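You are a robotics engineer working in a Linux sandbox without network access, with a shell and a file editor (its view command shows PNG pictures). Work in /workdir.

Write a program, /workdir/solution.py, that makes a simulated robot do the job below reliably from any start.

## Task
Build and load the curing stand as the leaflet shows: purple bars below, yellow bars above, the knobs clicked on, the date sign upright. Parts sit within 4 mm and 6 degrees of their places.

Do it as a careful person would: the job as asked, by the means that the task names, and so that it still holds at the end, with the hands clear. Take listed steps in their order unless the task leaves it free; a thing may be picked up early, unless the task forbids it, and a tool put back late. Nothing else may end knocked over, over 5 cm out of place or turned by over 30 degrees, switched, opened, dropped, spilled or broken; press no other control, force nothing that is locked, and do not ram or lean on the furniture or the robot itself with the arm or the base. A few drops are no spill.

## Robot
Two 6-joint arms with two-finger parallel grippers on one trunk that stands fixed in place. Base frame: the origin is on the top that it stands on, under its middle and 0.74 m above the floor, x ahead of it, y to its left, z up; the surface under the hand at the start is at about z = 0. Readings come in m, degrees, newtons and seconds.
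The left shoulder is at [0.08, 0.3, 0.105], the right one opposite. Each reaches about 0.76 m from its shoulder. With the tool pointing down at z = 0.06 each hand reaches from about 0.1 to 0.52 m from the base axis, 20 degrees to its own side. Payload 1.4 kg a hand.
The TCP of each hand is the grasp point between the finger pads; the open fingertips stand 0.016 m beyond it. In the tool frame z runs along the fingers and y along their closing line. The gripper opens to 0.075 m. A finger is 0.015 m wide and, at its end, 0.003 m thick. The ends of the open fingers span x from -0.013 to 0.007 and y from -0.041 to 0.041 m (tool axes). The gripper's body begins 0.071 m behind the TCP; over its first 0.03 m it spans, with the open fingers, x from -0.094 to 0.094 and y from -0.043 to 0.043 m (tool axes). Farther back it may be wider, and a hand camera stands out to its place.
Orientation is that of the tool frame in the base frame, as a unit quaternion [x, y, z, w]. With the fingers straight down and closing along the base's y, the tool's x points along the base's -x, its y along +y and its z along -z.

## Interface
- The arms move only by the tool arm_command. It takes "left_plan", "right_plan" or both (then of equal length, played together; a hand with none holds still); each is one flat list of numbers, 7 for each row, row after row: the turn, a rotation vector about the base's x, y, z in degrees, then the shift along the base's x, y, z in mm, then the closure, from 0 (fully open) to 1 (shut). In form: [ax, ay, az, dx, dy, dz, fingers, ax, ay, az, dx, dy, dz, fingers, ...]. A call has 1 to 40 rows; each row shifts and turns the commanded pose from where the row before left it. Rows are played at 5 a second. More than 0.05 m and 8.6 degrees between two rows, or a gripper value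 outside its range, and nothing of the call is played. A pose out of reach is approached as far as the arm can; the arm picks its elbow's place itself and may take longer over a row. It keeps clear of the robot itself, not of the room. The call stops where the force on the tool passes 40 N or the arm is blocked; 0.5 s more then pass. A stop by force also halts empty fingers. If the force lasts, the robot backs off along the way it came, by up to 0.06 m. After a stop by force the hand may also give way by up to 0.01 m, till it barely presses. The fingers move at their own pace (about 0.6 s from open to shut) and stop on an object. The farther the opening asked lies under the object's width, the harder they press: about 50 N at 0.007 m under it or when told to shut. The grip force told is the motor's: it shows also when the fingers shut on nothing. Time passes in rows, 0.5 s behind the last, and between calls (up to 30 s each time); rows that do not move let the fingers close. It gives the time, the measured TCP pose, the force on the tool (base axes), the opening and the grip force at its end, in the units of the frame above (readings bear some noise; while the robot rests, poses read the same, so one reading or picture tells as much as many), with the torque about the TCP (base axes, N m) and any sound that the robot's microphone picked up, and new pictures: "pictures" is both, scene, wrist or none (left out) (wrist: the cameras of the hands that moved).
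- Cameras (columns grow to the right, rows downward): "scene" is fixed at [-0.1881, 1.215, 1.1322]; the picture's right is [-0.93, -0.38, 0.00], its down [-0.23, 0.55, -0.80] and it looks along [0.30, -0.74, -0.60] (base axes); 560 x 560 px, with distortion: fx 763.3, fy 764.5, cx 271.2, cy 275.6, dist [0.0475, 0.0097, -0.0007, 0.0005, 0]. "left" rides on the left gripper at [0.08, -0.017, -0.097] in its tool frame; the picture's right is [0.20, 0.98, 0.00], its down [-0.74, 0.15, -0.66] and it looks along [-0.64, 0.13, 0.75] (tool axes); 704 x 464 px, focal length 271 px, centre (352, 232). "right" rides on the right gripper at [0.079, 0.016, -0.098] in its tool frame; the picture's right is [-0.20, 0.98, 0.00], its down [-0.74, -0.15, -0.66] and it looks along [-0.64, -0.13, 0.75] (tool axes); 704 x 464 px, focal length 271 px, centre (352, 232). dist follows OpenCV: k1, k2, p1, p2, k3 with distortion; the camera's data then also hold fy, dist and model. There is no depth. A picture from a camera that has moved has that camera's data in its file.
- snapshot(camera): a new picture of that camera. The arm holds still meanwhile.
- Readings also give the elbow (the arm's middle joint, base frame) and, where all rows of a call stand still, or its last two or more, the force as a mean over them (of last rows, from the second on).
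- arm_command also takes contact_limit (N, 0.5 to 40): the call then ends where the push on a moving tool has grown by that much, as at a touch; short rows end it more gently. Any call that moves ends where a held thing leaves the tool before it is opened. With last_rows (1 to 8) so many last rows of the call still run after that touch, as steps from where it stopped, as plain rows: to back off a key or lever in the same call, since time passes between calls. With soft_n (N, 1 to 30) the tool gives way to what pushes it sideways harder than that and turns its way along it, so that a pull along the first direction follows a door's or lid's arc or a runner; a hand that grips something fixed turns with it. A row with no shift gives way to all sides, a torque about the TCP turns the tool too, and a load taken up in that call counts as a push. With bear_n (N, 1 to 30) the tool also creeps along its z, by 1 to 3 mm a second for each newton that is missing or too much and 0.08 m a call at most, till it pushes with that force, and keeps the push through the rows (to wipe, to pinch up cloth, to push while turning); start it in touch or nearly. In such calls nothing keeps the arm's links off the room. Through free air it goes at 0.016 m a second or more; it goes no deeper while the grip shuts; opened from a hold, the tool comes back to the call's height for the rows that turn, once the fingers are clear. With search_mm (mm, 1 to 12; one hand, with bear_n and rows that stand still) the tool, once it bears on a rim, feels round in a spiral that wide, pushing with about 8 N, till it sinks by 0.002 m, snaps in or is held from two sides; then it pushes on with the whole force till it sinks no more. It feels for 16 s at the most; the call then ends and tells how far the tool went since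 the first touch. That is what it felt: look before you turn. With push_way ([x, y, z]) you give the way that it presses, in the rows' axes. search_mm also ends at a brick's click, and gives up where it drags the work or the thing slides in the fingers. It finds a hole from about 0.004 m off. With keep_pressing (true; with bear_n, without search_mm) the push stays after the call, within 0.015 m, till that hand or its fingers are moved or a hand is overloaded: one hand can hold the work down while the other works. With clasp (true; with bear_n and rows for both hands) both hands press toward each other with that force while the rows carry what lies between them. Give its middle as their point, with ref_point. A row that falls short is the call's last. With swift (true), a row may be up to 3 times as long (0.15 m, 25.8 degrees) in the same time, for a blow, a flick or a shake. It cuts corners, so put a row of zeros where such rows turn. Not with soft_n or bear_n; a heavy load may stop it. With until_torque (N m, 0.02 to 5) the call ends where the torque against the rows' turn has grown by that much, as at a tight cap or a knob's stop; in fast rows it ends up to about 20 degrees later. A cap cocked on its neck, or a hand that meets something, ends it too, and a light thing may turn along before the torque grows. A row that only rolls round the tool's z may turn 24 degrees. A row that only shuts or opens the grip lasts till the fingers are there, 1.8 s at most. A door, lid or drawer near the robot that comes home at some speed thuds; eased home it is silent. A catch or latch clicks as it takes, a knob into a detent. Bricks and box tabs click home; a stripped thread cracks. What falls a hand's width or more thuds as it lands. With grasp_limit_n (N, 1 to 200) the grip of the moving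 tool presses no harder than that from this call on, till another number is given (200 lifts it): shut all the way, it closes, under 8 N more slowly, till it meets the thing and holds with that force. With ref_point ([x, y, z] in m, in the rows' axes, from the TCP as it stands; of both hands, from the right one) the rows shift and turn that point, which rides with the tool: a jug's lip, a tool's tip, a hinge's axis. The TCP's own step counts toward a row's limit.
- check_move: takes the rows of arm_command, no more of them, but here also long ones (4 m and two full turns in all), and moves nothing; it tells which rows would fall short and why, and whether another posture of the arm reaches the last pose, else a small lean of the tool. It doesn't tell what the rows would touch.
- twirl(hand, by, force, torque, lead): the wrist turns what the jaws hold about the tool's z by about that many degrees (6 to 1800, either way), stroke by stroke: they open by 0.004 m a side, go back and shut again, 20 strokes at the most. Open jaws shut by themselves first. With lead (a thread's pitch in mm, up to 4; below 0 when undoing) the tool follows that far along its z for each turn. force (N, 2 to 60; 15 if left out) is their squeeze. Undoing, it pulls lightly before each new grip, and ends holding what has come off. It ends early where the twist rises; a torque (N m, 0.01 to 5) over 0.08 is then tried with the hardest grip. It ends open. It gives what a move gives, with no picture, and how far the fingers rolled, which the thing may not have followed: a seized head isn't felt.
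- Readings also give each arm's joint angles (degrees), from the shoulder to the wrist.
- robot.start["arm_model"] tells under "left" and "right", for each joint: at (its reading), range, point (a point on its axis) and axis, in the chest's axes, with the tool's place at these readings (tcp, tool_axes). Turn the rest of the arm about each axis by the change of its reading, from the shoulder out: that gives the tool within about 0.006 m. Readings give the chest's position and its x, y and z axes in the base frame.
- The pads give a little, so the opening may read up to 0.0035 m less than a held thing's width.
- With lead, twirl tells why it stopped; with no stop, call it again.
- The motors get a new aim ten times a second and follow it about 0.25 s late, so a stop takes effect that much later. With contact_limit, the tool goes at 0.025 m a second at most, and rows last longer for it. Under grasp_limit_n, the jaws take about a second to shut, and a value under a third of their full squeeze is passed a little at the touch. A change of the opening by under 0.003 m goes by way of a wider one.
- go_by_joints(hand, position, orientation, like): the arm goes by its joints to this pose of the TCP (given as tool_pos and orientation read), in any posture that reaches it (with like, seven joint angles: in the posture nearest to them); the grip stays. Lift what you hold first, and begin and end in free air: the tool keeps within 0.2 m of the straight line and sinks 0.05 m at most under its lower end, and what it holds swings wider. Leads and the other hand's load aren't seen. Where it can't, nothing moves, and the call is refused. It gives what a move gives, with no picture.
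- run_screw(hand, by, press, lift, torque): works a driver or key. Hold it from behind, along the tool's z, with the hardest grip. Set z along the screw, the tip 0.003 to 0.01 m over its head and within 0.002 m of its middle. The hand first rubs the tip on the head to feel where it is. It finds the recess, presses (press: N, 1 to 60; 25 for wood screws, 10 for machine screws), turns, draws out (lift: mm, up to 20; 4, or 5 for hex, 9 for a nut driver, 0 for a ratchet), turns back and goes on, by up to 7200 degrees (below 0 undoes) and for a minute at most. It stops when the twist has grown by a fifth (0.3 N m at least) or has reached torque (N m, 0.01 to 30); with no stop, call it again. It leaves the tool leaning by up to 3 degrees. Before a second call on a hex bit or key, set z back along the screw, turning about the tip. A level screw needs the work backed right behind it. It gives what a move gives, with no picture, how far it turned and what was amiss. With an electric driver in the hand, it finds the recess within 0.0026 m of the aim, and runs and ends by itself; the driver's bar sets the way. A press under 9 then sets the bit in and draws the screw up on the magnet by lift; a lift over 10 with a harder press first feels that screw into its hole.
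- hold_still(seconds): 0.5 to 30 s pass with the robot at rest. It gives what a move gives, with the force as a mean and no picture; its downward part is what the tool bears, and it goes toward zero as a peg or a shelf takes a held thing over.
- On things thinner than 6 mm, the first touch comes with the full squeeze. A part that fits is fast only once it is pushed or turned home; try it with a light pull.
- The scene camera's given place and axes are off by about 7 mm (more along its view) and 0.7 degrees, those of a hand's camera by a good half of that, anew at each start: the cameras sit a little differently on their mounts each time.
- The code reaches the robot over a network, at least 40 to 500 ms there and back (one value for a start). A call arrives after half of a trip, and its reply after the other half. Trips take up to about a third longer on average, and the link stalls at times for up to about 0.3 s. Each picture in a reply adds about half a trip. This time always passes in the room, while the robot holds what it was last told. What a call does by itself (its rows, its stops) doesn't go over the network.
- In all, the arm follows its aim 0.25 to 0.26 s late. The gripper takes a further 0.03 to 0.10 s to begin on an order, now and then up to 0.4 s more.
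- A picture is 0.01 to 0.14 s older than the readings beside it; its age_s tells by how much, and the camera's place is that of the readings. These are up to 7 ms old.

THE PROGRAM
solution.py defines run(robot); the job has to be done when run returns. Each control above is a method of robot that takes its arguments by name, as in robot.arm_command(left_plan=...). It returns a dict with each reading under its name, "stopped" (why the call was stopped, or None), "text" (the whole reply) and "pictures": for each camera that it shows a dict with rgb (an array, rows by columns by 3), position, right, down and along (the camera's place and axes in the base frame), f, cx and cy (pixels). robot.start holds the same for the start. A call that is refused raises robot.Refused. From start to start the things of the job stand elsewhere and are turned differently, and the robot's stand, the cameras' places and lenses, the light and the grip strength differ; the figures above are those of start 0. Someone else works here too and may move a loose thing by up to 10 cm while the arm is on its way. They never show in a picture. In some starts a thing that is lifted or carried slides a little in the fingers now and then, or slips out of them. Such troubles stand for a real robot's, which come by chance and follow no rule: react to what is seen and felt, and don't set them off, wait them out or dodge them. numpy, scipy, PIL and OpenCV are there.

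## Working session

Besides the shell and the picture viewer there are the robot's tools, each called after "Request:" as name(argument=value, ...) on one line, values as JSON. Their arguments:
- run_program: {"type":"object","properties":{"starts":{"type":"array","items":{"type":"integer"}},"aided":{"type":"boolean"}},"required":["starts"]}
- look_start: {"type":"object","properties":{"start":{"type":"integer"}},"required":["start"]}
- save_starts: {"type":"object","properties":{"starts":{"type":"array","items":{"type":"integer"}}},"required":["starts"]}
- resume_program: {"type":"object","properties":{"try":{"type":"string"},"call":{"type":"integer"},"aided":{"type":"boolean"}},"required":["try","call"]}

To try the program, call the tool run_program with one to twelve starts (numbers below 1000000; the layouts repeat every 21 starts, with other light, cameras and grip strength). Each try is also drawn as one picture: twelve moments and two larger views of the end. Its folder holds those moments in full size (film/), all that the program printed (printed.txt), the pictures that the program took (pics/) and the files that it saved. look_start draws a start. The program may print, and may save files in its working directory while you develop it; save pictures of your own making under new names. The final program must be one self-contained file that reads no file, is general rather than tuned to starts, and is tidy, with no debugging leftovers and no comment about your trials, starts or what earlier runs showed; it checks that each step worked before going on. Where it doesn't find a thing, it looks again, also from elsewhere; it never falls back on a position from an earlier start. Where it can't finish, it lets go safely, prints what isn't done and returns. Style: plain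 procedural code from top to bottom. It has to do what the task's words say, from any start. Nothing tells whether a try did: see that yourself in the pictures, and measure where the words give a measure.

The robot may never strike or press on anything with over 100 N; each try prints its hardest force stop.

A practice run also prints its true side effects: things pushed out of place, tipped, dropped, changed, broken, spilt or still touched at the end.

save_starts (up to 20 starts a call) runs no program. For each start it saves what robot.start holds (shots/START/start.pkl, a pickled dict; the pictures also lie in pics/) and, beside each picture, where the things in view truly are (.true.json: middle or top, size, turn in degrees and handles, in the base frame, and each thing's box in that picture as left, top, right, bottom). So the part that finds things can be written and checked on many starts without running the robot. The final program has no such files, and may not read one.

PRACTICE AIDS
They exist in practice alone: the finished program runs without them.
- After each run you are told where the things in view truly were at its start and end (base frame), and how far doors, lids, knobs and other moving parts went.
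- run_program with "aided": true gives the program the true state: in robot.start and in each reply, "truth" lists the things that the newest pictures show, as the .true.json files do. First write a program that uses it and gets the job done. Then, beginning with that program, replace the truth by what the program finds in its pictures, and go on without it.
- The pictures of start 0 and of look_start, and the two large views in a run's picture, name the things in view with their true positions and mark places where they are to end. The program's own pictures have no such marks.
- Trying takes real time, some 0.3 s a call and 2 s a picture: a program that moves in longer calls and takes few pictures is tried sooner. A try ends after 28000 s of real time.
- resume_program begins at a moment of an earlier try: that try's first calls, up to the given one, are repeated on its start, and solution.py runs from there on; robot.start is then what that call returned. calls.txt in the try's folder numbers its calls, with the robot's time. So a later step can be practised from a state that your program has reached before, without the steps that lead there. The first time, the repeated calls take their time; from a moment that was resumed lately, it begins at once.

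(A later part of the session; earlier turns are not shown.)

```bash
cd /workdir; sed -n 1545,1660p solution.py; python - <<'EOF'
from PIL import Image, ImageDraw
N=['582_left','587_left','644_left','695_left','745_left','893_left','936_left','944_left','950_left','960_left','961_left','968_right','970_right','1021_right','1035_right','1050_right']
W=Image.new('RGB',(4*480,4*316))
for i,n in enumerate(N):
    im=Image.open(f'runs/023_start131/pics/{n}.png').convert('RGB').rotate(180).resize((480,316),Image.LANCZOS); ImageDraw.Draw(im).text((5,5),n,fill=(0,255,0))
    W.paste(im,((i%4)*480,(i//4)*316))
W.save('tmp/s131.png')
EOF
```

```text
    if missing("base") or missing("deck"):
        raise RuntimeError("the base or the deck is not in sight")


# ---------------------------------------------------------------- taking and placing

# How widely each try feels round for the seat, and how far it sinks in each row.
SEARCHES = np.array([(2, 0.55), (3, 0.4), (4, 0.4), (3, 0.3), (5, 0.3), (4, 0.3)]) / 1000


def see_stand(view, kind):
    """Fits the part of the stand that the next parts go on, and moves all that is built along with it."""
    anchor = the(kind)
    posts = [thing for thing in with_riders(anchor) if thing["kind"] == "post"]
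    riders = [("post", inv(anchor["T"]) @ post["T"]) for post in posts]
    seen = refit_along([view], dict(anchor, riders=riders), spread(0.08, 0.3, 1.5, 0.6), without(anchor, *posts))
    if seen["match"] > 0.5:
        move_along(the("base"), seen["T"] @ inv(anchor["T"]))
    elif seen["shown"] > 80:
        raise RuntimeError("the stand is not where it was")


def holds(hand, width):
    return -0.0045 < ARMS[hand]["width"] - width < 0.002 and ARMS[hand]["width"] > 0.001


def fit_load(view, thing, others, down):
    """A fitted copy of the held thing. All is in the tool's frame, where it can only have slid or turned between the pads."""
    kind, held = thing["kind"], dict(thing, T=thing["taken"])
    sigma = np.r_[np.radians([0.4, 2.5, 0.4]), 0.0012, 0.0005, 0.0012]
    fit([view], held, sigma * ([0.5, 0.08, 0.5, 1, 1, 0.25] if kind == "knob" else 1), others)
    if kind in ("knob", "sign"):  # they are held so near their top that a slide would lose them
        return held
    steps = list(np.outer([0.005, 0.01, 0.015], down))
    if held["match"] < 0.8 and kind in BARS:  # it may have been pushed along just before the grip
        steps += list(np.outer(np.arange(-0.04, 0.041, 0.005), thing["taken"][:3, X]))
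    best, best_score = held, held["match"]
    for step in steps:
        seen = dict(thing, T=shift(*step) @ thing["taken"])
        match = fit([view], seen, sigma, others) * min(1, seen["shown"] / (held["shown"] + 1))
        if (score := match - 0.03 - min(8 * np.linalg.norm(step), 0.12)) > best_score:
            best, best_score = seen, score
    return best


def see_load(view, thing):
    """Notes how the held thing sits in the hand; gives how far it has newly slid down."""
    if not holds(view["hand"], thing["width"]):
        raise RuntimeError(f"the {thing['kind']} part has slipped")
    back = inv(view["tool"])
    others, down = [dict(other, T=back @ other["T"]) for other in without(thing)], -back[:3, Z] * [1, 0, 1]
    held = fit_load(dict(view, tool=np.eye(4), C=back @ view["C"]), thing, others, down)
    slid = (held["T"] - thing["taken"])[:3, 3] @ down
    if held["match"] > 0.35:
        thing["grip"] = held["T"]
    thing["T"] = view["tool"] @ thing["grip"]
    if held["match"] < SURE or slid < 0.003:
        return 0
    thing["taken"] = held["T"]
    return slid


def see_target(view, thing):
    """A fitted copy of the thing that is to be taken; a fallen knob is tried in all the ways that it can rest."""
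    resting = spread(0.15, 2, 3, 0.4)
    sigma = spread(2, 2, 3, 1.5) if thing.get("tumbled") else resting
    tries = [(refit if thing["kind"] in ("knob", "post") else refit_along)([view], thing, sigma, without(thing))]
    if thing["kind"] == "knob" and thing.get("tumbled"):
        spot = shift(*(thing["T"] @ [0, 0, 0.011, 1])[:2], 0)
        poses = [spot, *(spot @ turn(Z, np.arange(0, 360, 20)) @ RESTS["knob"][1])]
        tries += [refit([view], dict(thing, T=T, tumbled=False), resting, without(thing)) for T in poses]
    return max(tries, key=lambda seen: seen["match"] + 0.03 * (seen is tries[0]))


def take(robot, move):
    """Looks at the thing from close by, grips it and lifts it. False if it has to be planned for anew."""
    hand, thing, tool = move["hand"], move["thing"], move["take"]
    kind = PARTS[thing["kind"]]
    width = kind["widths"][move["grip"]]
    travel(robot, hand, joints_of(hand, backed(tool, kind["rise"])), widest_opening(hand, tool, width))
    seen = see_target(look(robot, hand), thing)
    step = step_between(thing["T"], seen["T"])
    far = np.linalg.norm(step[3:]) > 0.008 or np.linalg.norm(step[:3]) > np.radians(8)
    if seen["match"] < SURE or (far and "on" in thing):
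        if "on" not in thing:
            lose(thing)
        raise RuntimeError(f"the {thing['kind']} part is not where it was")
    tool = seen["T"] @ inv(thing["T"]) @ tool
    thing.update(seen)
    if far:
        return False
    slide(robot, hand, backed(tool, 0.004))
    if settle(robot, hand, tool, 0.0012) > (0.007 if thing["kind"] in (*BARS, "post") else 0.005):
        raise RuntimeError(f"the hand does not get round the {thing['kind']} part")
    set_jaws(robot, hand, 0)
    if not holds(hand, width):
        raise RuntimeError(f"the grip on the {thing['kind']} part has failed")
    grip = shift(*(inv(tool_now(hand)) @ tool)[:3, 3] * [1, 0, 1]) @ inv(kind["grips"][move["grip"]])
    thing.update(grip=grip, taken=grip, width=width, home=(tool_now(hand) @ grip, thing.pop("on", None)))
    ARMS[hand]["load"] = thing
    ease(robot, hand, backed(tool, kind["entry"] + 0.008))
    slide(robot, hand, backed(tool, kind["rise"]))
    return True


def line_up(robot, hand, anchor, seat):
    """Looks at the load and the stand, and gives the tool's pose at which the load is in its seat."""
    thing, view = ARMS[hand]["load"], look(robot, hand)
    see_load(view, thing)
    if anchor:
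        see_stand(view, anchor)
    seat = the(anchor)["T"] @ seat if anchor else seat
    return seat @ inv(thing["grip"])


def snapped(hand):
```

View /workdir/tmp/s131.png

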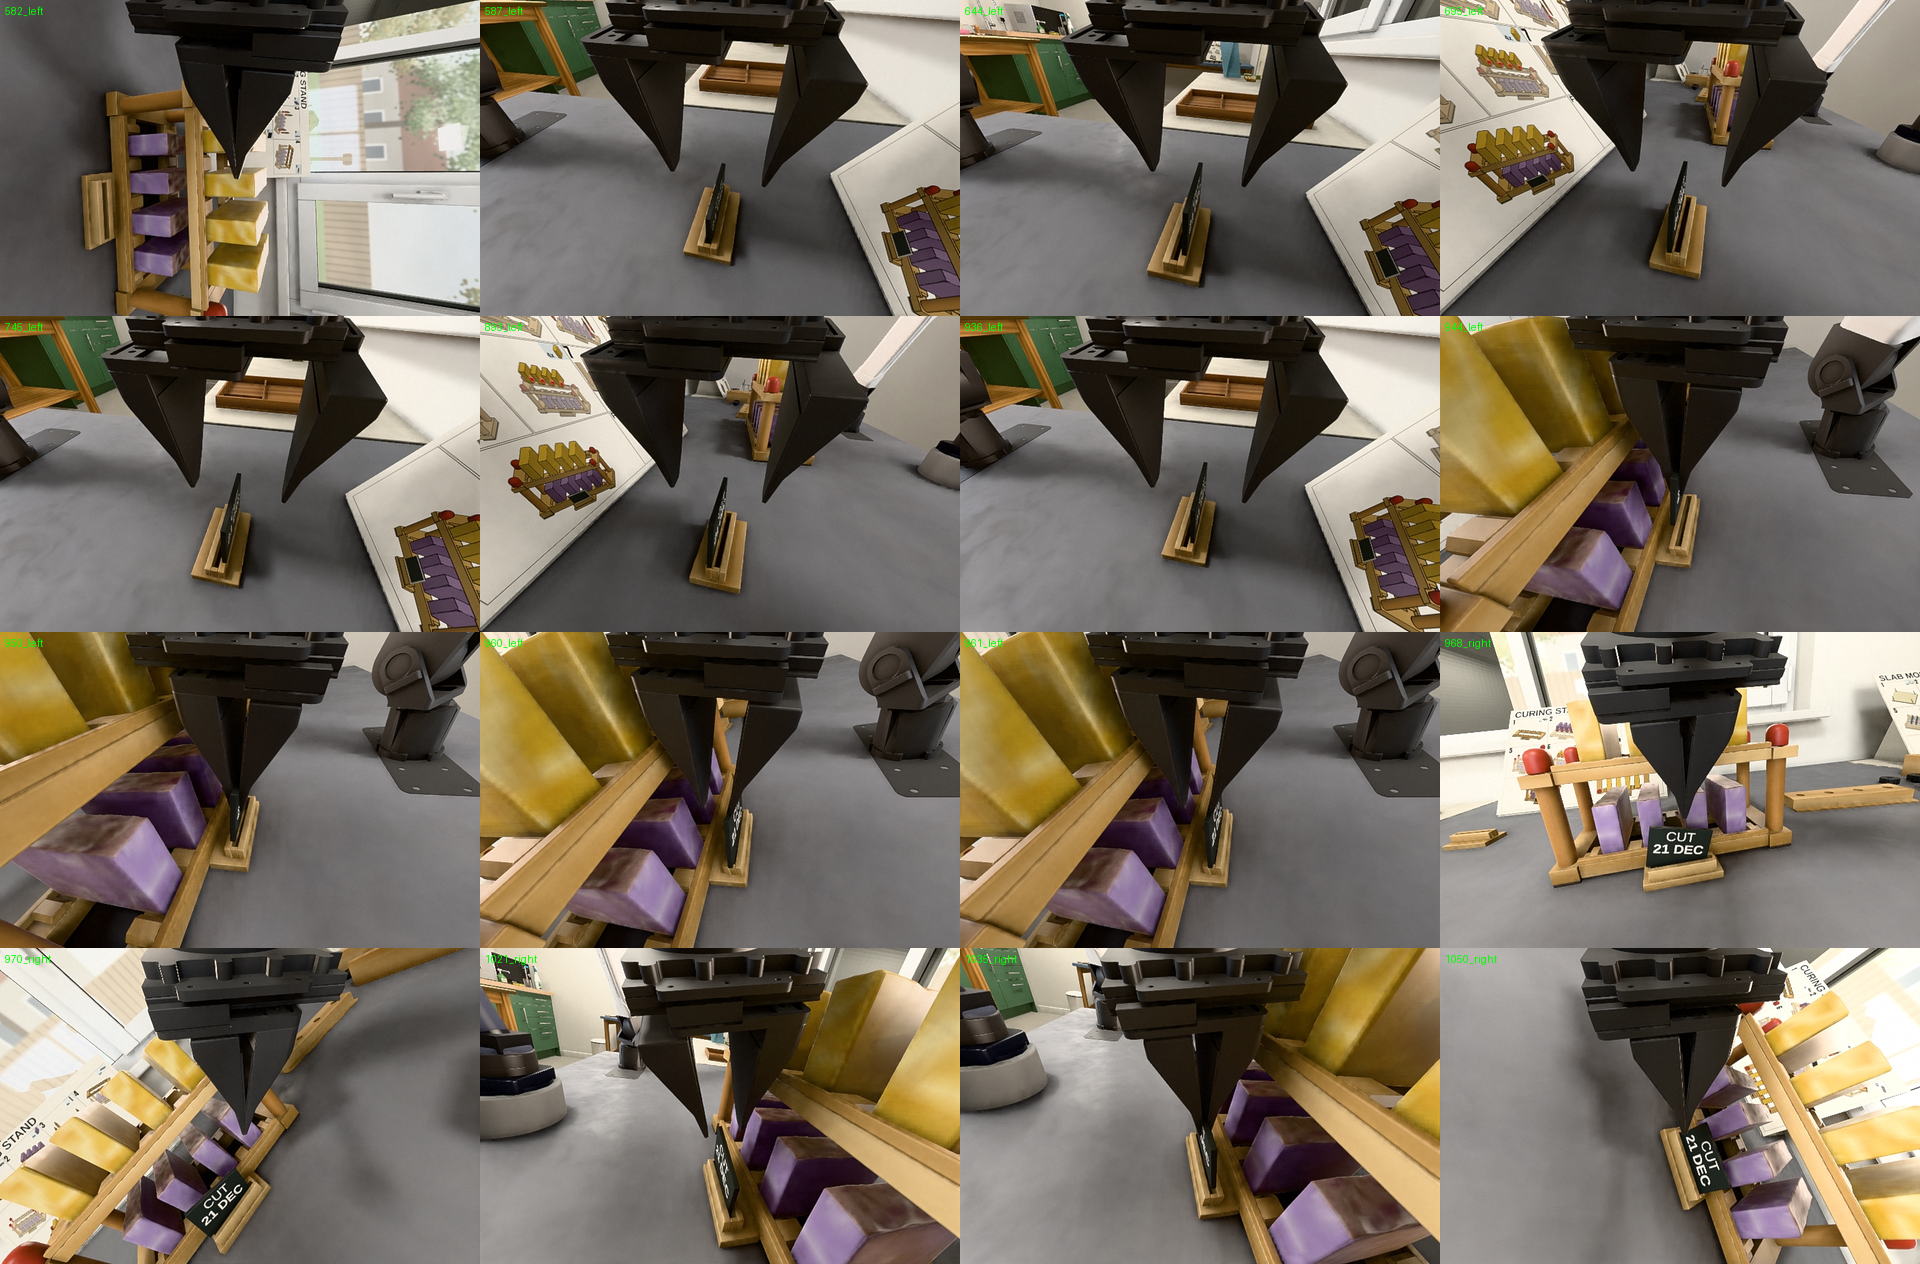

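```bash
cd /workdir; grep -n "^def \|^[A-Z_]* = " solution.py | awk -F'[:(]' '{printf "%s:%s  ", $1, $2}' | cut -c1-7000; echo; grep -n "holder" solution.py
```

```text
16:RANDOM = np.random.default_rng  19:def turn  28:def shift  34:def up  38:def inv  42:def apply  46:def unit  50:def moved  57:def step_between  61:def carried_to  68:def spread  75:SIDE = {"left"  76:SENSE = {"left"  77:ZERO = np.array  78:LOW = np.array  79:HIGH = np.array  80:DOWN = turn  81:FLANGE = shift  82:GIVE = np.array  83:FOOT = {hand  85:ARMS = {hand  88:def arm_frames  98:def tool_of  102:def joints_of  120:def sag  133:def true_joints  137:def read_joints  142:def room  148:def told_tool  154:def told_camera  160:def told_joints  166:def box  170:def lathe  176:def make_shape  205:def finger_solids  211:def jaw_outline  219:def frame_solids  230:def slot_solids  236:CORNERS = [  237:BAR = make_shape  238:POST = [lathe  239:RACK = [box  240:RACK_HOLES =   241:SHAPES = {  265:MATERIAL = {"purple"  268:def gaps  277:def ramp  281:def project  286:def in_frame  290:def rays  294:def depth_map  309:def hand_parts  314:def place_view  320:def make_view  354:def hidden  370:def seen_edges  393:def across  403:def edge_strength  408:def edge_offsets  421:def likeness  425:def edges_in  438:def search_pose  463:def edge_terms  470:def agreement  482:def fit  498:def refit  504:def refit_along  515:CALIBRATION_SIGMA = np.tile  516:CALIBRATION = np.zeros  517:PLAY = spread  520:def calibrate_mount  530:def camera_jacobian  541:def adjust_arms  550:def calibration_prior  554:def find_features  563:def match_features  583:def feature_terms  598:def calibrate_by_features  608:def calibrate_by_things  634:CELL = 0.004  635:GROUND = np.stack  636:STANDING = shift  638:BAR_RESTS = [STANDING, shift  639:RESTS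 = {"purple"  641:YAWS = {"base"  642:BARS =   643:COLOURED =   644:SURE = 0.62  # the least agreement with which a thing counts as found  647:def from_above  663:def filling  670:def likely_poses  687:def likely_tumbles  711:def overlap  715:def contents  724:def on_table  738:def tumbled  750:def find  762:def leaflet_line  774:def map_patches  786:THINGS = []  787:STRUCK = {hand  789:CLUTTER_TOP = 0.06  790:OPEN = 0.075  791:FAR = 0.04  # gaps wider than this are not told apart  792:PARKED = np.array  794:FINGER_BALLS = np.array  798:HAND_BALLS = np.array  802:LINK_BALLS = [np.array  807:def hand_balls  817:def without  821:def obstacles  827:def map_table  832:def under  837:def free_space  851:def body_gap  862:def room_gap  872:def clearance  876:def densify  885:def find_path  910:PADS = np.array  913:def grips  924:def part  931:NO_TURN = np.eye  932:HALF_TURNS = turn  933:ALL_ROUND = turn  934:BAR_TURNS = np.vstack  935:BAR_GRIPS =   938:BASE_GRIPS = grips  939:DECK_GRIPS = grips  940:POST_GRIPS = grips  941:KNOB_GRIPS =   943:SIGN_GRIPS = [grip for slant in   944:GUIDES = [grip for slant in   946:NUDGES = [grip for side in   947:POCKETS = [shift  948:HOLES = [shift  950:PARTS = {  961:STEPS =   964:def backed  970:def grip_gaps  976:def widest_opening  982:def rate_grips  1005:def best_ways  1011:def rate_picks  1030:def rate_puts  1036:def the  1040:def place_pose  1044:def free_places  1048:def best_move  1062:def upright  1066:def table_spots  1078:def plan_relay  1089:def rate_places  1096:def room_for_sign  1106:def plan_shift  1118:def reach_to  1122:def ease_of_taking  1132:def plan_nudge  1154:def rate_guides  1159:def plan_guide  1166:def plan_move  1192:STIFFNESS = np.radians  1194:SWAY = np.array  1195:WOBBLE = np.outer  1198:def note  1205:def take_stock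  1211:def joints_now  1215:def tool_now  1219:def row_of  1223:def send  1242:def paced  1255:def slide  1263:def travel  1275:def settle  1287:def ease  1302:def relax  1308:def back_out  1316:def set_jaws  1320:def look  1325:def is_parked  1329:def park  1338:def in_reach  1355:SURVEY = [  1358:LAID_OUT = {"purple"  1359:WOODEN = 2 *   1361:SEARCH_STAGES =   1362:WANTED = {"base"  1363:LAST_SEEN = {}  # for each kind, where a thing that has gone missing was  1365:LEEWAY = {"purple"  1368:def swing_to  1373:def raise_hands  1387:def survey  1412:def missing  1416:def with_riders  1421:def move_along  1426:def follow  1440:def sits_in  1447:def lose  1452:def rate_find  1456:def behind_leaflet  1462:def seated  1472:def seek  1481:def count_placed  1488:def note_place  1496:def adopt  1503:def built_in  1509:def recheck  1525:def look_again  1552:SEARCHES = np.array  1555:def see_stand  1567:def holds  1571:def fit_load  1590:def see_load  1607:def see_target  1619:def take  1650:def line_up  1660:def snapped  1664:def open_jaws  1669:def click_on  1683:def sinks_in  1691:def seat_load  1712:def let_go  1720:def leave_upright  1729:def stand_upright  1740:def straighten  1755:def check_place  1770:def due  1775:def side_view  1794:def inspect  1804:def choose_move  1825:def nudge  1841:def carry_out  1868:def put_back  1883:def clear_hands  1897:def build_stand  1929:def finish  1942:def run  

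255:    "holder": make_shape(slot_solids(0) + [box(-36, 36, -20, 20, 0, 8)]),
717:    if thing["kind"] == "holder":
718:        return [thing, dict(kind="sign", T=thing["T"] @ shift(0, 0, 0.008), on="holder")]
733:            if kind == "holder":
1358:LAID_OUT = {"purple": 4, "knob": 4, "full rack": 1, "base": 1, "deck": 1, "yellow": 4, "holder": 1}
1361:SEARCH_STAGES = ([("purple", "knob", "full rack"), WOODEN[1:], ("yellow", "holder")], [("purple", "knob", *WOODEN, "yellow", "holder")])
1362:WANTED = {"base": 1, "purple": 4, "yellow": 4, "knob": 4, "deck": 1, "rack": 1, "post": 4, "holder": 1, "sign": 1}
1417:    """The base, rack or holder and the parts that stand in it."""
1427:    """Fits the base, rack or holder with all that stands in it, and looks round for it if it has been moved."""
1463:    """Candidates for a part that has dropped right into a place, or back into its rack or holder."""
```

```bash
cd /workdir; python - <<'EOF'
from PIL import Image, ImageDraw
N=['587_left','644_left','695_left','745_left','794_left','846_left','893_left','936_left']
W=Image.new('RGB',(4*450,2*600))
for i,n in enumerate(N):
    im=Image.open(f'runs/023_start131/pics/{n}.png').convert('RGB').rotate(180).crop((260,200,410,400)).resize((450,600),Image.LANCZOS); ImageDraw.Draw(im).text((5,5),n,fill=(0,255,0))
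    W.paste(im,((i%4)*450,(i//4)*600))
W.save('tmp/s131b.png')
EOF
```

```text
(no output)
```

View /workdir/tmp/s131b.png

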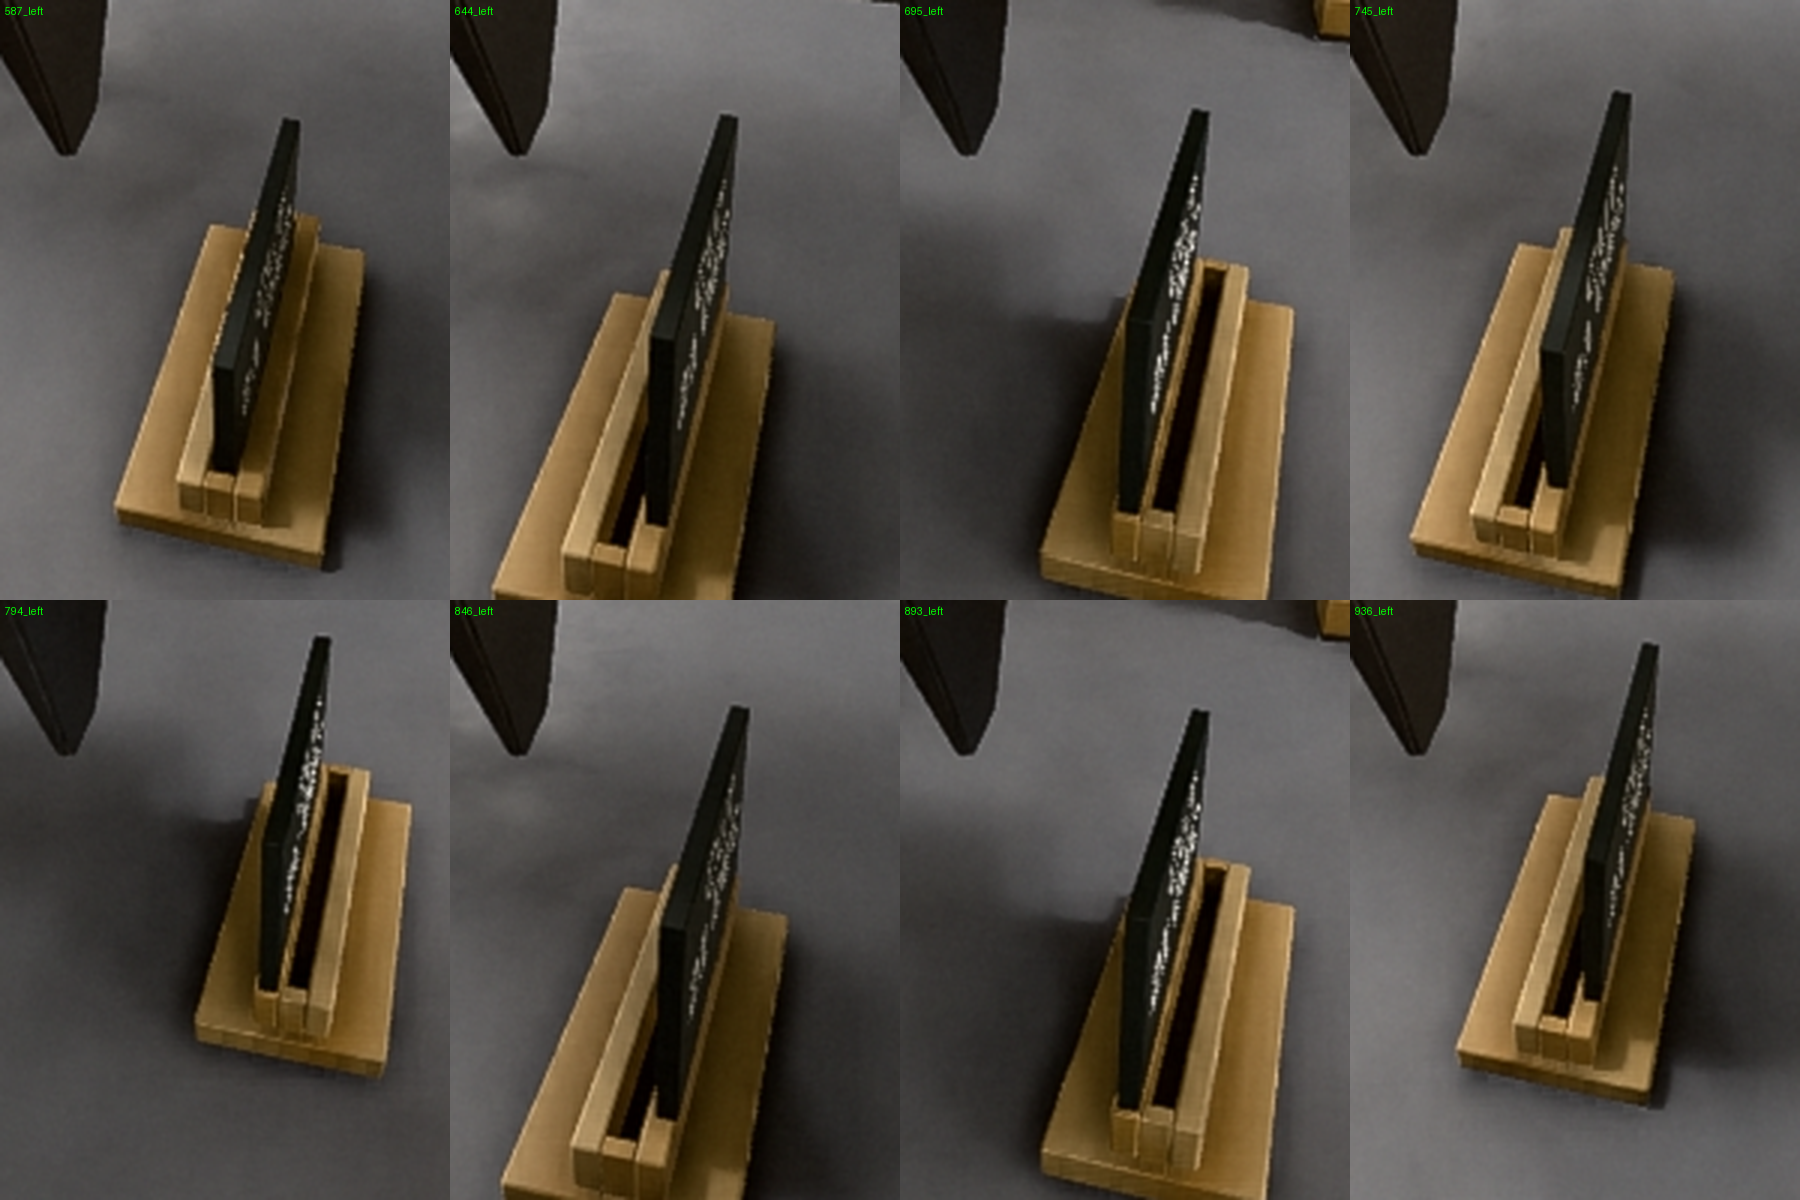

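```bash
cd /workdir; sed -n 1412,1480p solution.py; sed -n 1794,1897p solution.py; sed -n 314,352p solution.py; sed -n 482,512p solution.py; grep -n '"on"\|tumbled' solution.py | cut -c1-170
```

```text
def missing(kind):
    return WANTED[kind] - sum(thing["kind"] == kind for thing in THINGS)


def with_riders(carrier):
    """The base, rack or holder and the parts that stand in it."""
    return [carrier] + [thing for thing in THINGS if thing.get("on") == carrier["kind"]]


def move_along(carrier, change):
    for thing in with_riders(carrier):
        thing["T"] = change @ thing["T"]


def follow(views, carrier):
    """Fits the base, rack or holder with all that stands in it, and looks round for it if it has been moved."""
    group = with_riders(carrier)
    whole, others = dict(carrier, riders=[(thing["kind"], inv(carrier["T"]) @ thing["T"]) for thing in group[1:]]), without(*group)
    tries = [refit(views, whole, spread(0.01, 1, 3, 0.01), others)]
    if tries[0]["match"] < SURE + 0.1:
        near = np.linalg.norm(GROUND - carrier["T"][:3, 3], axis=-1) < 0.16
        for _, T in likely_poses(views, carrier["kind"], np.eye(4), others, 5, near):
            tries += [refit(views, dict(whole, T=T @ half), spread(0.01, 2, 5, 0.01), others) for half in HALF_TURNS]
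    best = max(tries, key=lambda thing: thing["match"] + 0.05 * (thing is tries[0]))
    if best["match"] > 0.5:
        move_along(carrier, best["T"] @ inv(carrier["T"]))


def sits_in(thing, place):
    """Whether the part lies within the leaflet's measures of that place; the sign may still lean in its slot."""
    kind = thing["kind"]
    steps = [step_between(same, inv(place_pose(kind, place)) @ thing["T"]) for same in PARTS[kind]["same"]]
    return (np.abs(steps) < np.r_[np.radians(LEEWAY[kind]), [0.0045] * 3]).all(1).any()


def lose(thing):
    THINGS[:] = without(thing)
    LAST_SEEN[thing["kind"]] = thing["T"][:2, 3]


def rate_find(thing):
    return thing["match"] * thing["shown"] / (thing["shown"] + 25) + 0.3 * thing["score"] - 0.04 * thing.get("tumbled", 0)


def behind_leaflet(thing):
    middle = thing["T"] @ np.r_[SHAPES[thing["kind"]]["middles"].mean(0), 1]
    spots = [inv(leaflet["T"]) @ middle for leaflet in THINGS if leaflet["kind"] == "leaflet"]
    return any(spot[X] > -0.004 and abs(spot[Y]) < 0.21 for spot in spots)


def seated(views, kind):
    """Candidates for a part that has dropped right into a place, or back into its rack or holder."""
    places = free_places(kind) if not missing(PARTS[kind]["anchor"]) else []
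    seats = [dict(kind=kind, T=place_pose(kind, place), tumbled=True) for place in places]
    for carrier in THINGS:
        seats += contents(dict(carrier, kind=carrier["kind"].replace("rack", "full rack")))[1:]
    seats = [seat for seat in seats if seat["kind"] == kind and not any(overlap(seat, thing) for thing in THINGS if thing["kind"] == kind)]
    return [dict(refit(views, seat, spread(0.3, 1, 1, 0.3), THINGS), score=0.6) for seat in seats]


def seek(views, kind):
    """The likeliest thing of that kind besides the known ones, above all near where one went missing; or None."""
    where = np.exp(-((GROUND[..., :2] - LAST_SEEN.get(kind, GROUND[..., :2])) ** 2).sum(-1) / 0.45**2)
    tries = on_table(views, kind, 1, THINGS, 3, where) if kind != "sign" else []
    tries += tumbled(views, kind, THINGS, where) + seated(views, kind) if kind in STEPS else []
    best = max((thing for thing in tries if thing["shown"] > 50 and not behind_leaflet(thing)), key=rate_find, default=None)
    return best if best and best["match"] > {"sign": 0.45}.get(kind, SURE + 0.05 * (kind not in COLOURED)) else None


def inspect(robot, things):
    """Looks at placed parts from the side."""
    hand, q = side_view(things)
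    park(robot, "left" if hand == "right" else "right")
    travel(robot, hand, q, 0)
    view = look(robot, hand)
    for thing in things:
        check_place(view, thing)


def choose_move(robot, kind, chance):
    """Plans the next move for a part of that kind, and makes sure that the arm can go through with it."""
    for _ in range(40):
        move = plan_guide(chance) if kind == "guide" else plan_move(kind, chance)
        hand, way = move["hand"], PARTS[move["way"]]
        park(robot, "left" if hand == "right" else "right")
        width, load = way["widths"][move["grip"]], None
        openings = width, width
        if move["way"] in SHAPES:
            load = dict(kind=kind, grip=inv(way["grips"][move["grip"]]))
            openings = widest_opening(hand, move["take"], width), min(width + 0.014, OPEN)
        ends = joints_of(hand, np.array([backed(move["take"], way["rise"]), up(move["put"], way["rise"])]))
        strikes = 2 * [tool for tool, opening in zip((move["take"], move["put"]), openings) if not in_reach(robot, hand, tool, opening)]
        if load and not strikes and find_path(hand, *ends, width, obstacles(hand, move["thing"]), load) is None:
            strikes = [move["take"], move["put"]]
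        if not strikes:
            return move
        STRUCK[hand] += [joints_of(hand, tool) for tool in strikes]
    raise RuntimeError(f"no hand gets to a {kind} part and its place")


def nudge(robot, move):
    """Pushes a part along the table with the shut fingers; it then has to be found anew."""
    hand, thing, rise = move["hand"], move["thing"], PARTS["nudge"]["rise"]
    travel(robot, hand, joints_of(hand, up(move["take"], rise)), 0)
    seen = see_target(look(robot, hand), thing)
    step = step_between(thing["T"], seen["T"])[3:] * [1, 1, 0]
    if seen["match"] > SURE - 0.1 or seen["shown"] < 15:
        start, end = shift(*step) @ move["take"], shift(*step) @ move["put"]
        slide(robot, hand, up(start, 0.015))
        settle(robot, hand, up(start, 0.012))
        ease(robot, hand, start)
        ease(robot, hand, end, 0.003)
        slide(robot, hand, up(moved(end, 0.2 * step_between(end, start)), rise))
    lose(thing)


def carry_out(robot, move):
    """Takes one part and sets it in its place, or on a spot of the table."""
    hand, thing = move["hand"], move["thing"]
    kind = PARTS[thing["kind"]]
    seat = move["put"] @ inv(kind["grips"][move["grip"]])
    if move["place"] is not None:
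        seat = inv(the(kind["anchor"])["T"]) @ seat
    if thing["kind"] == "deck" and move["place"] is not None:  # once in the hand, it hides the posts
        travel(robot, hand, joints_of(hand, up(move["put"], kind["rise"])))
        see_stand(look(robot, hand), "base")
    if not take(robot, move):
        return
    if move["place"] is None:
        seat_load(robot, hand, seat, 0)
        thing.update(T=shift(*seat[:2, 3], 0) if thing["kind"] == "knob" and seat[Z, Z] > 0.5 else seat, tumbled=False, shifted=True)
        let_go(robot, hand)
        return
    seat_load(robot, hand, seat, kind["entry"] - kind["releases"][move["grip"], Z, 3], kind["anchor"])
    count_placed(thing, move["place"])
    if thing["kind"] == "sign":
        stand_upright(robot, hand)
    let_go(robot, hand)
    if thing["due"]:
        check_place(look(robot, hand), thing)
        thing["due"] |= thing["kind"] in (*BARS, "sign")  # their height does not show from above


def put_back(robot, hand):
    """Sets the load down where it was taken; if that has failed before, on whatever lies under it."""
    thing = ARMS[hand]["load"]
    home, carrier = thing.pop("home", (None, None))
    relax(robot, hand)
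    if home is None:
        take_stock(robot.arm_command(**{hand + "_plan": [0, 0, 0, 0, 0, -10, 1] * 35}, contact_limit=8), hand)
        thing.update(T=tool_now(hand) @ thing["grip"], tumbled=True)
        ARMS[hand]["hover"] = tool_now(hand)[Z, 3] + 0.04
        return
    back_out(robot, hand)
    seat_load(robot, hand, home, PARTS[thing["kind"]]["entry"] if carrier else 0)
    thing.update(T=home, **({"on": carrier} if carrier else {}))


def clear_hands(robot):
    """Puts back what a hand still holds, notes what it has lost, and parks both hands."""
    for hand, arm in ARMS.items():
        thing = arm["load"]
        if thing and "place" not in thing and holds(hand, thing["width"]):
            put_back(robot, hand)
        elif thing and "place" not in thing:
            thing["T"] = tool_now(hand) @ thing["grip"]
            lose(thing)
        if not is_parked(hand):
            let_go(robot, hand)
            park(robot, hand)


def build_stand(robot):
def place_view(view):
    """Works out where the hand and its camera were, by the present calibration."""
    view["tool"] = tool_of(view["hand"], true_joints(view["hand"], view["read"]))
    view["C"] = view["tool"] @ ARMS[view["hand"]]["mount"]


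def make_view(reply, hand):
    """A hand's picture with the table's tint taken out, and how like each material its pixels are."""
    picture = reply["pictures"][hand]
    image = cv2.GaussianBlur(picture["rgb"].astype(np.float32), (0, 0), 0.6)
    view = dict(hand=hand, read=told_joints(reply, hand), width=reply[hand + "_gripper_width"],
                f=picture["f"], centre=np.array([picture["cx"], picture["cy"]]) - 0.5, open=image[..., 0] >= 0)
    place_view(view)
    view["open"] = cv2.erode(depth_map(view, hand_parts(view)), np.ones((15, 15))) > 1
    way = rays(view, np.dstack(np.meshgrid(np.arange(image.shape[1]), np.arange(image.shape[0]))))
    ground = view["C"][:2, 3] + way[..., :2] * view["C"][2, 3] / np.maximum(-way[..., 2:], 1e-3)
    soft = cv2.GaussianBlur(image, (0, 0), 0.7)
    log = np.log(soft + 8)
    warmth, green = log[..., 0] - log[..., 2], log[..., 1] - (log[..., 0] + log[..., 2]) / 2
    grey = view["open"] & (np.abs(warmth - 0.1) < 0.35) & (np.abs(green) < 0.07) & (soft[..., 1] > 35) & (soft.max(2) < 235)
    table = grey & (np.abs(ground - [0.27, 0.05]) < [0.27, 0.65]).all(-1)
    table = table if table.sum() > 500 else grey
    tint, level = np.ones(3, np.float32), 120.0
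    if table.any():
        table &= warmth <= np.percentile(warmth[table], 60)
        tint, level = np.median(soft[table] / soft[table][:, 1:2], axis=0), float(np.median(soft[table][:, 1]))
    R, G, B = cv2.split(soft / tint)
    chroma, hue = (R - B) / (0.5 * level + 0.5 * R), (G - B) / np.maximum(R - B, 4)
    warm = ramp(chroma, 0.14, 0.30) * ramp(hue, 0.30, 0.42)
    purple = ramp((np.minimum(R, 0.55 * B + 0.45 * R) - G) / (R + 25), 0.01, 0.045) * ramp(chroma, 0.55, 0.4)
    red = ramp(chroma, 0.2, 0.45) * ramp(hue, 0.33, 0.22) * ramp((R - G) / (R + 10), 0.25, 0.4)
    view["image"] = image / tint
    dark = ramp(np.abs(chroma), 0.3, 0.14) * ramp(G / level, 0.75, 0.45)
    like = dict(warm=warm, purple=purple, red=red, yellow=warm * (0.5 + 0.5 * ramp(hue, 0.64, 0.74)),
                dark=dark, paper=ramp(G / level, 0.8, 1.9))
    like["not table"] = np.max([ramp(np.abs(chroma), 0.06, 0.16), ramp(G / level, 0.55, 0.35), ramp(G / level, 1.25, 1.55)], 0)
    view["like"] = {material: (255 * values).astype(np.uint8) for material, values in like.items()}
    return view

def fit(views, thing, sigma, others=(), search=True):
    """Moves the thing, by about sigma at most, onto its edges in the views; gives the agreement."""
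    first = thing["T"]
    if search:
        search_pose(views, thing, sigma, others)
    for width in (2.0, 1.5, 1.0, 0.8):
        H, g = np.diag(1 / sigma**2), step_between(thing["T"], first) / sigma**2
        for view, edges in edges_in(views, thing, others):
            terms = edge_terms(view, edges, width)
            H, g = H + terms[0], g + terms[1]
        thing["T"] = moved(thing["T"], np.linalg.solve(H, g))
    thing["doubt"] = np.sqrt(np.diag(np.linalg.inv(H)))
    thing["match"], thing["shown"] = agreement(views, thing, others)
    return thing["match"]


def refit(views, thing, sigma, others):
    """A fitted copy of the thing; a far-off pose is taken only where it matches clearly better than a close one."""
    close, far = dict(thing), dict(thing)
    return far if fit(views, far, 3 * sigma, others) > fit(views, close, sigma, others) + 0.08 else close


def refit_along(views, thing, sigma, others):
    """A fitted copy of a long thing. Its long edges match even after a push along them, so a poor match is checked for that."""
    first = refit(views, thing, sigma, others)
    tries = [dict(thing, T=first["T"] @ shift(x, 0, 0)) for x in np.arange(-0.096, 0.1, 0.008) if first["match"] < 0.8]
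    tries = [seen for seen in tries if fit(views, seen, sigma * [1, 1, 1, 2, 2, 1], others) > 0.75 and seen["shown"] > 0.7 * first["shown"]]
    return max([first] + tries, key=lambda seen: seen["match"] + 0.1 * (seen is first))


# ---------------------------------------------------------------- calibration
738:def tumbled(views, kind, known, where):
740:    tries = [dict(kind=kind, T=T, score=score, tumbled=True) for score, T in likely_tumbles(views, kind, known, where)]
1015:    if kind == "sign" and "on" not in thing:
1172:    fallen = [thing for thing in loose if thing.get("tumbled")]
1418:    return [carrier] + [thing for thing in THINGS if thing.get("on") == carrier["kind"]]
1453:    return thing["match"] * thing["shown"] / (thing["shown"] + 25) + 0.3 * thing["score"] - 0.04 * thing.get("tumbled", 0)
1465:    seats = [dict(kind=kind, T=place_pose(kind, place), tumbled=True) for place in places]
1476:    tries += tumbled(views, kind, THINGS, where) + seated(views, kind) if kind in STEPS else []
1484:    thing.update(T=place_pose(kind, place), place=place, on="base", tumbled=False)
1499:    thing["tumbled"] = thing.get("tumbled") or thing["kind"] == "knob"
1520:    elif "on" not in thing:
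1610:    sigma = spread(2, 2, 3, 1.5) if thing.get("tumbled") else resting
1612:    if thing["kind"] == "knob" and thing.get("tumbled"):
1615:        tries += [refit([view], dict(thing, T=T, tumbled=False), resting, without(thing)) for T in poses]
1628:    if seen["match"] < SURE or (far and "on" in thing):
1629:        if "on" not in thing:
1643:    thing.update(grip=grip, taken=grip, width=width, home=(tool_now(hand) @ grip, thing.pop("on", None)))
1763:        del thing["place"], thing["on"]
1764:        thing.update(T=seen["T"], tumbled=True, faults=thing.get("faults", 0) + 1)
1855:        thing.update(T=shift(*seat[:2, 3], 0) if thing["kind"] == "knob" and seat[Z, Z] > 0.5 else seat, tumbled=False, shifted=True)
1875:        thing.update(T=tool_now(hand) @ thing["grip"], tumbled=True)
1880:    thing.update(T=home, **({"on": carrier} if carrier else {}))
```

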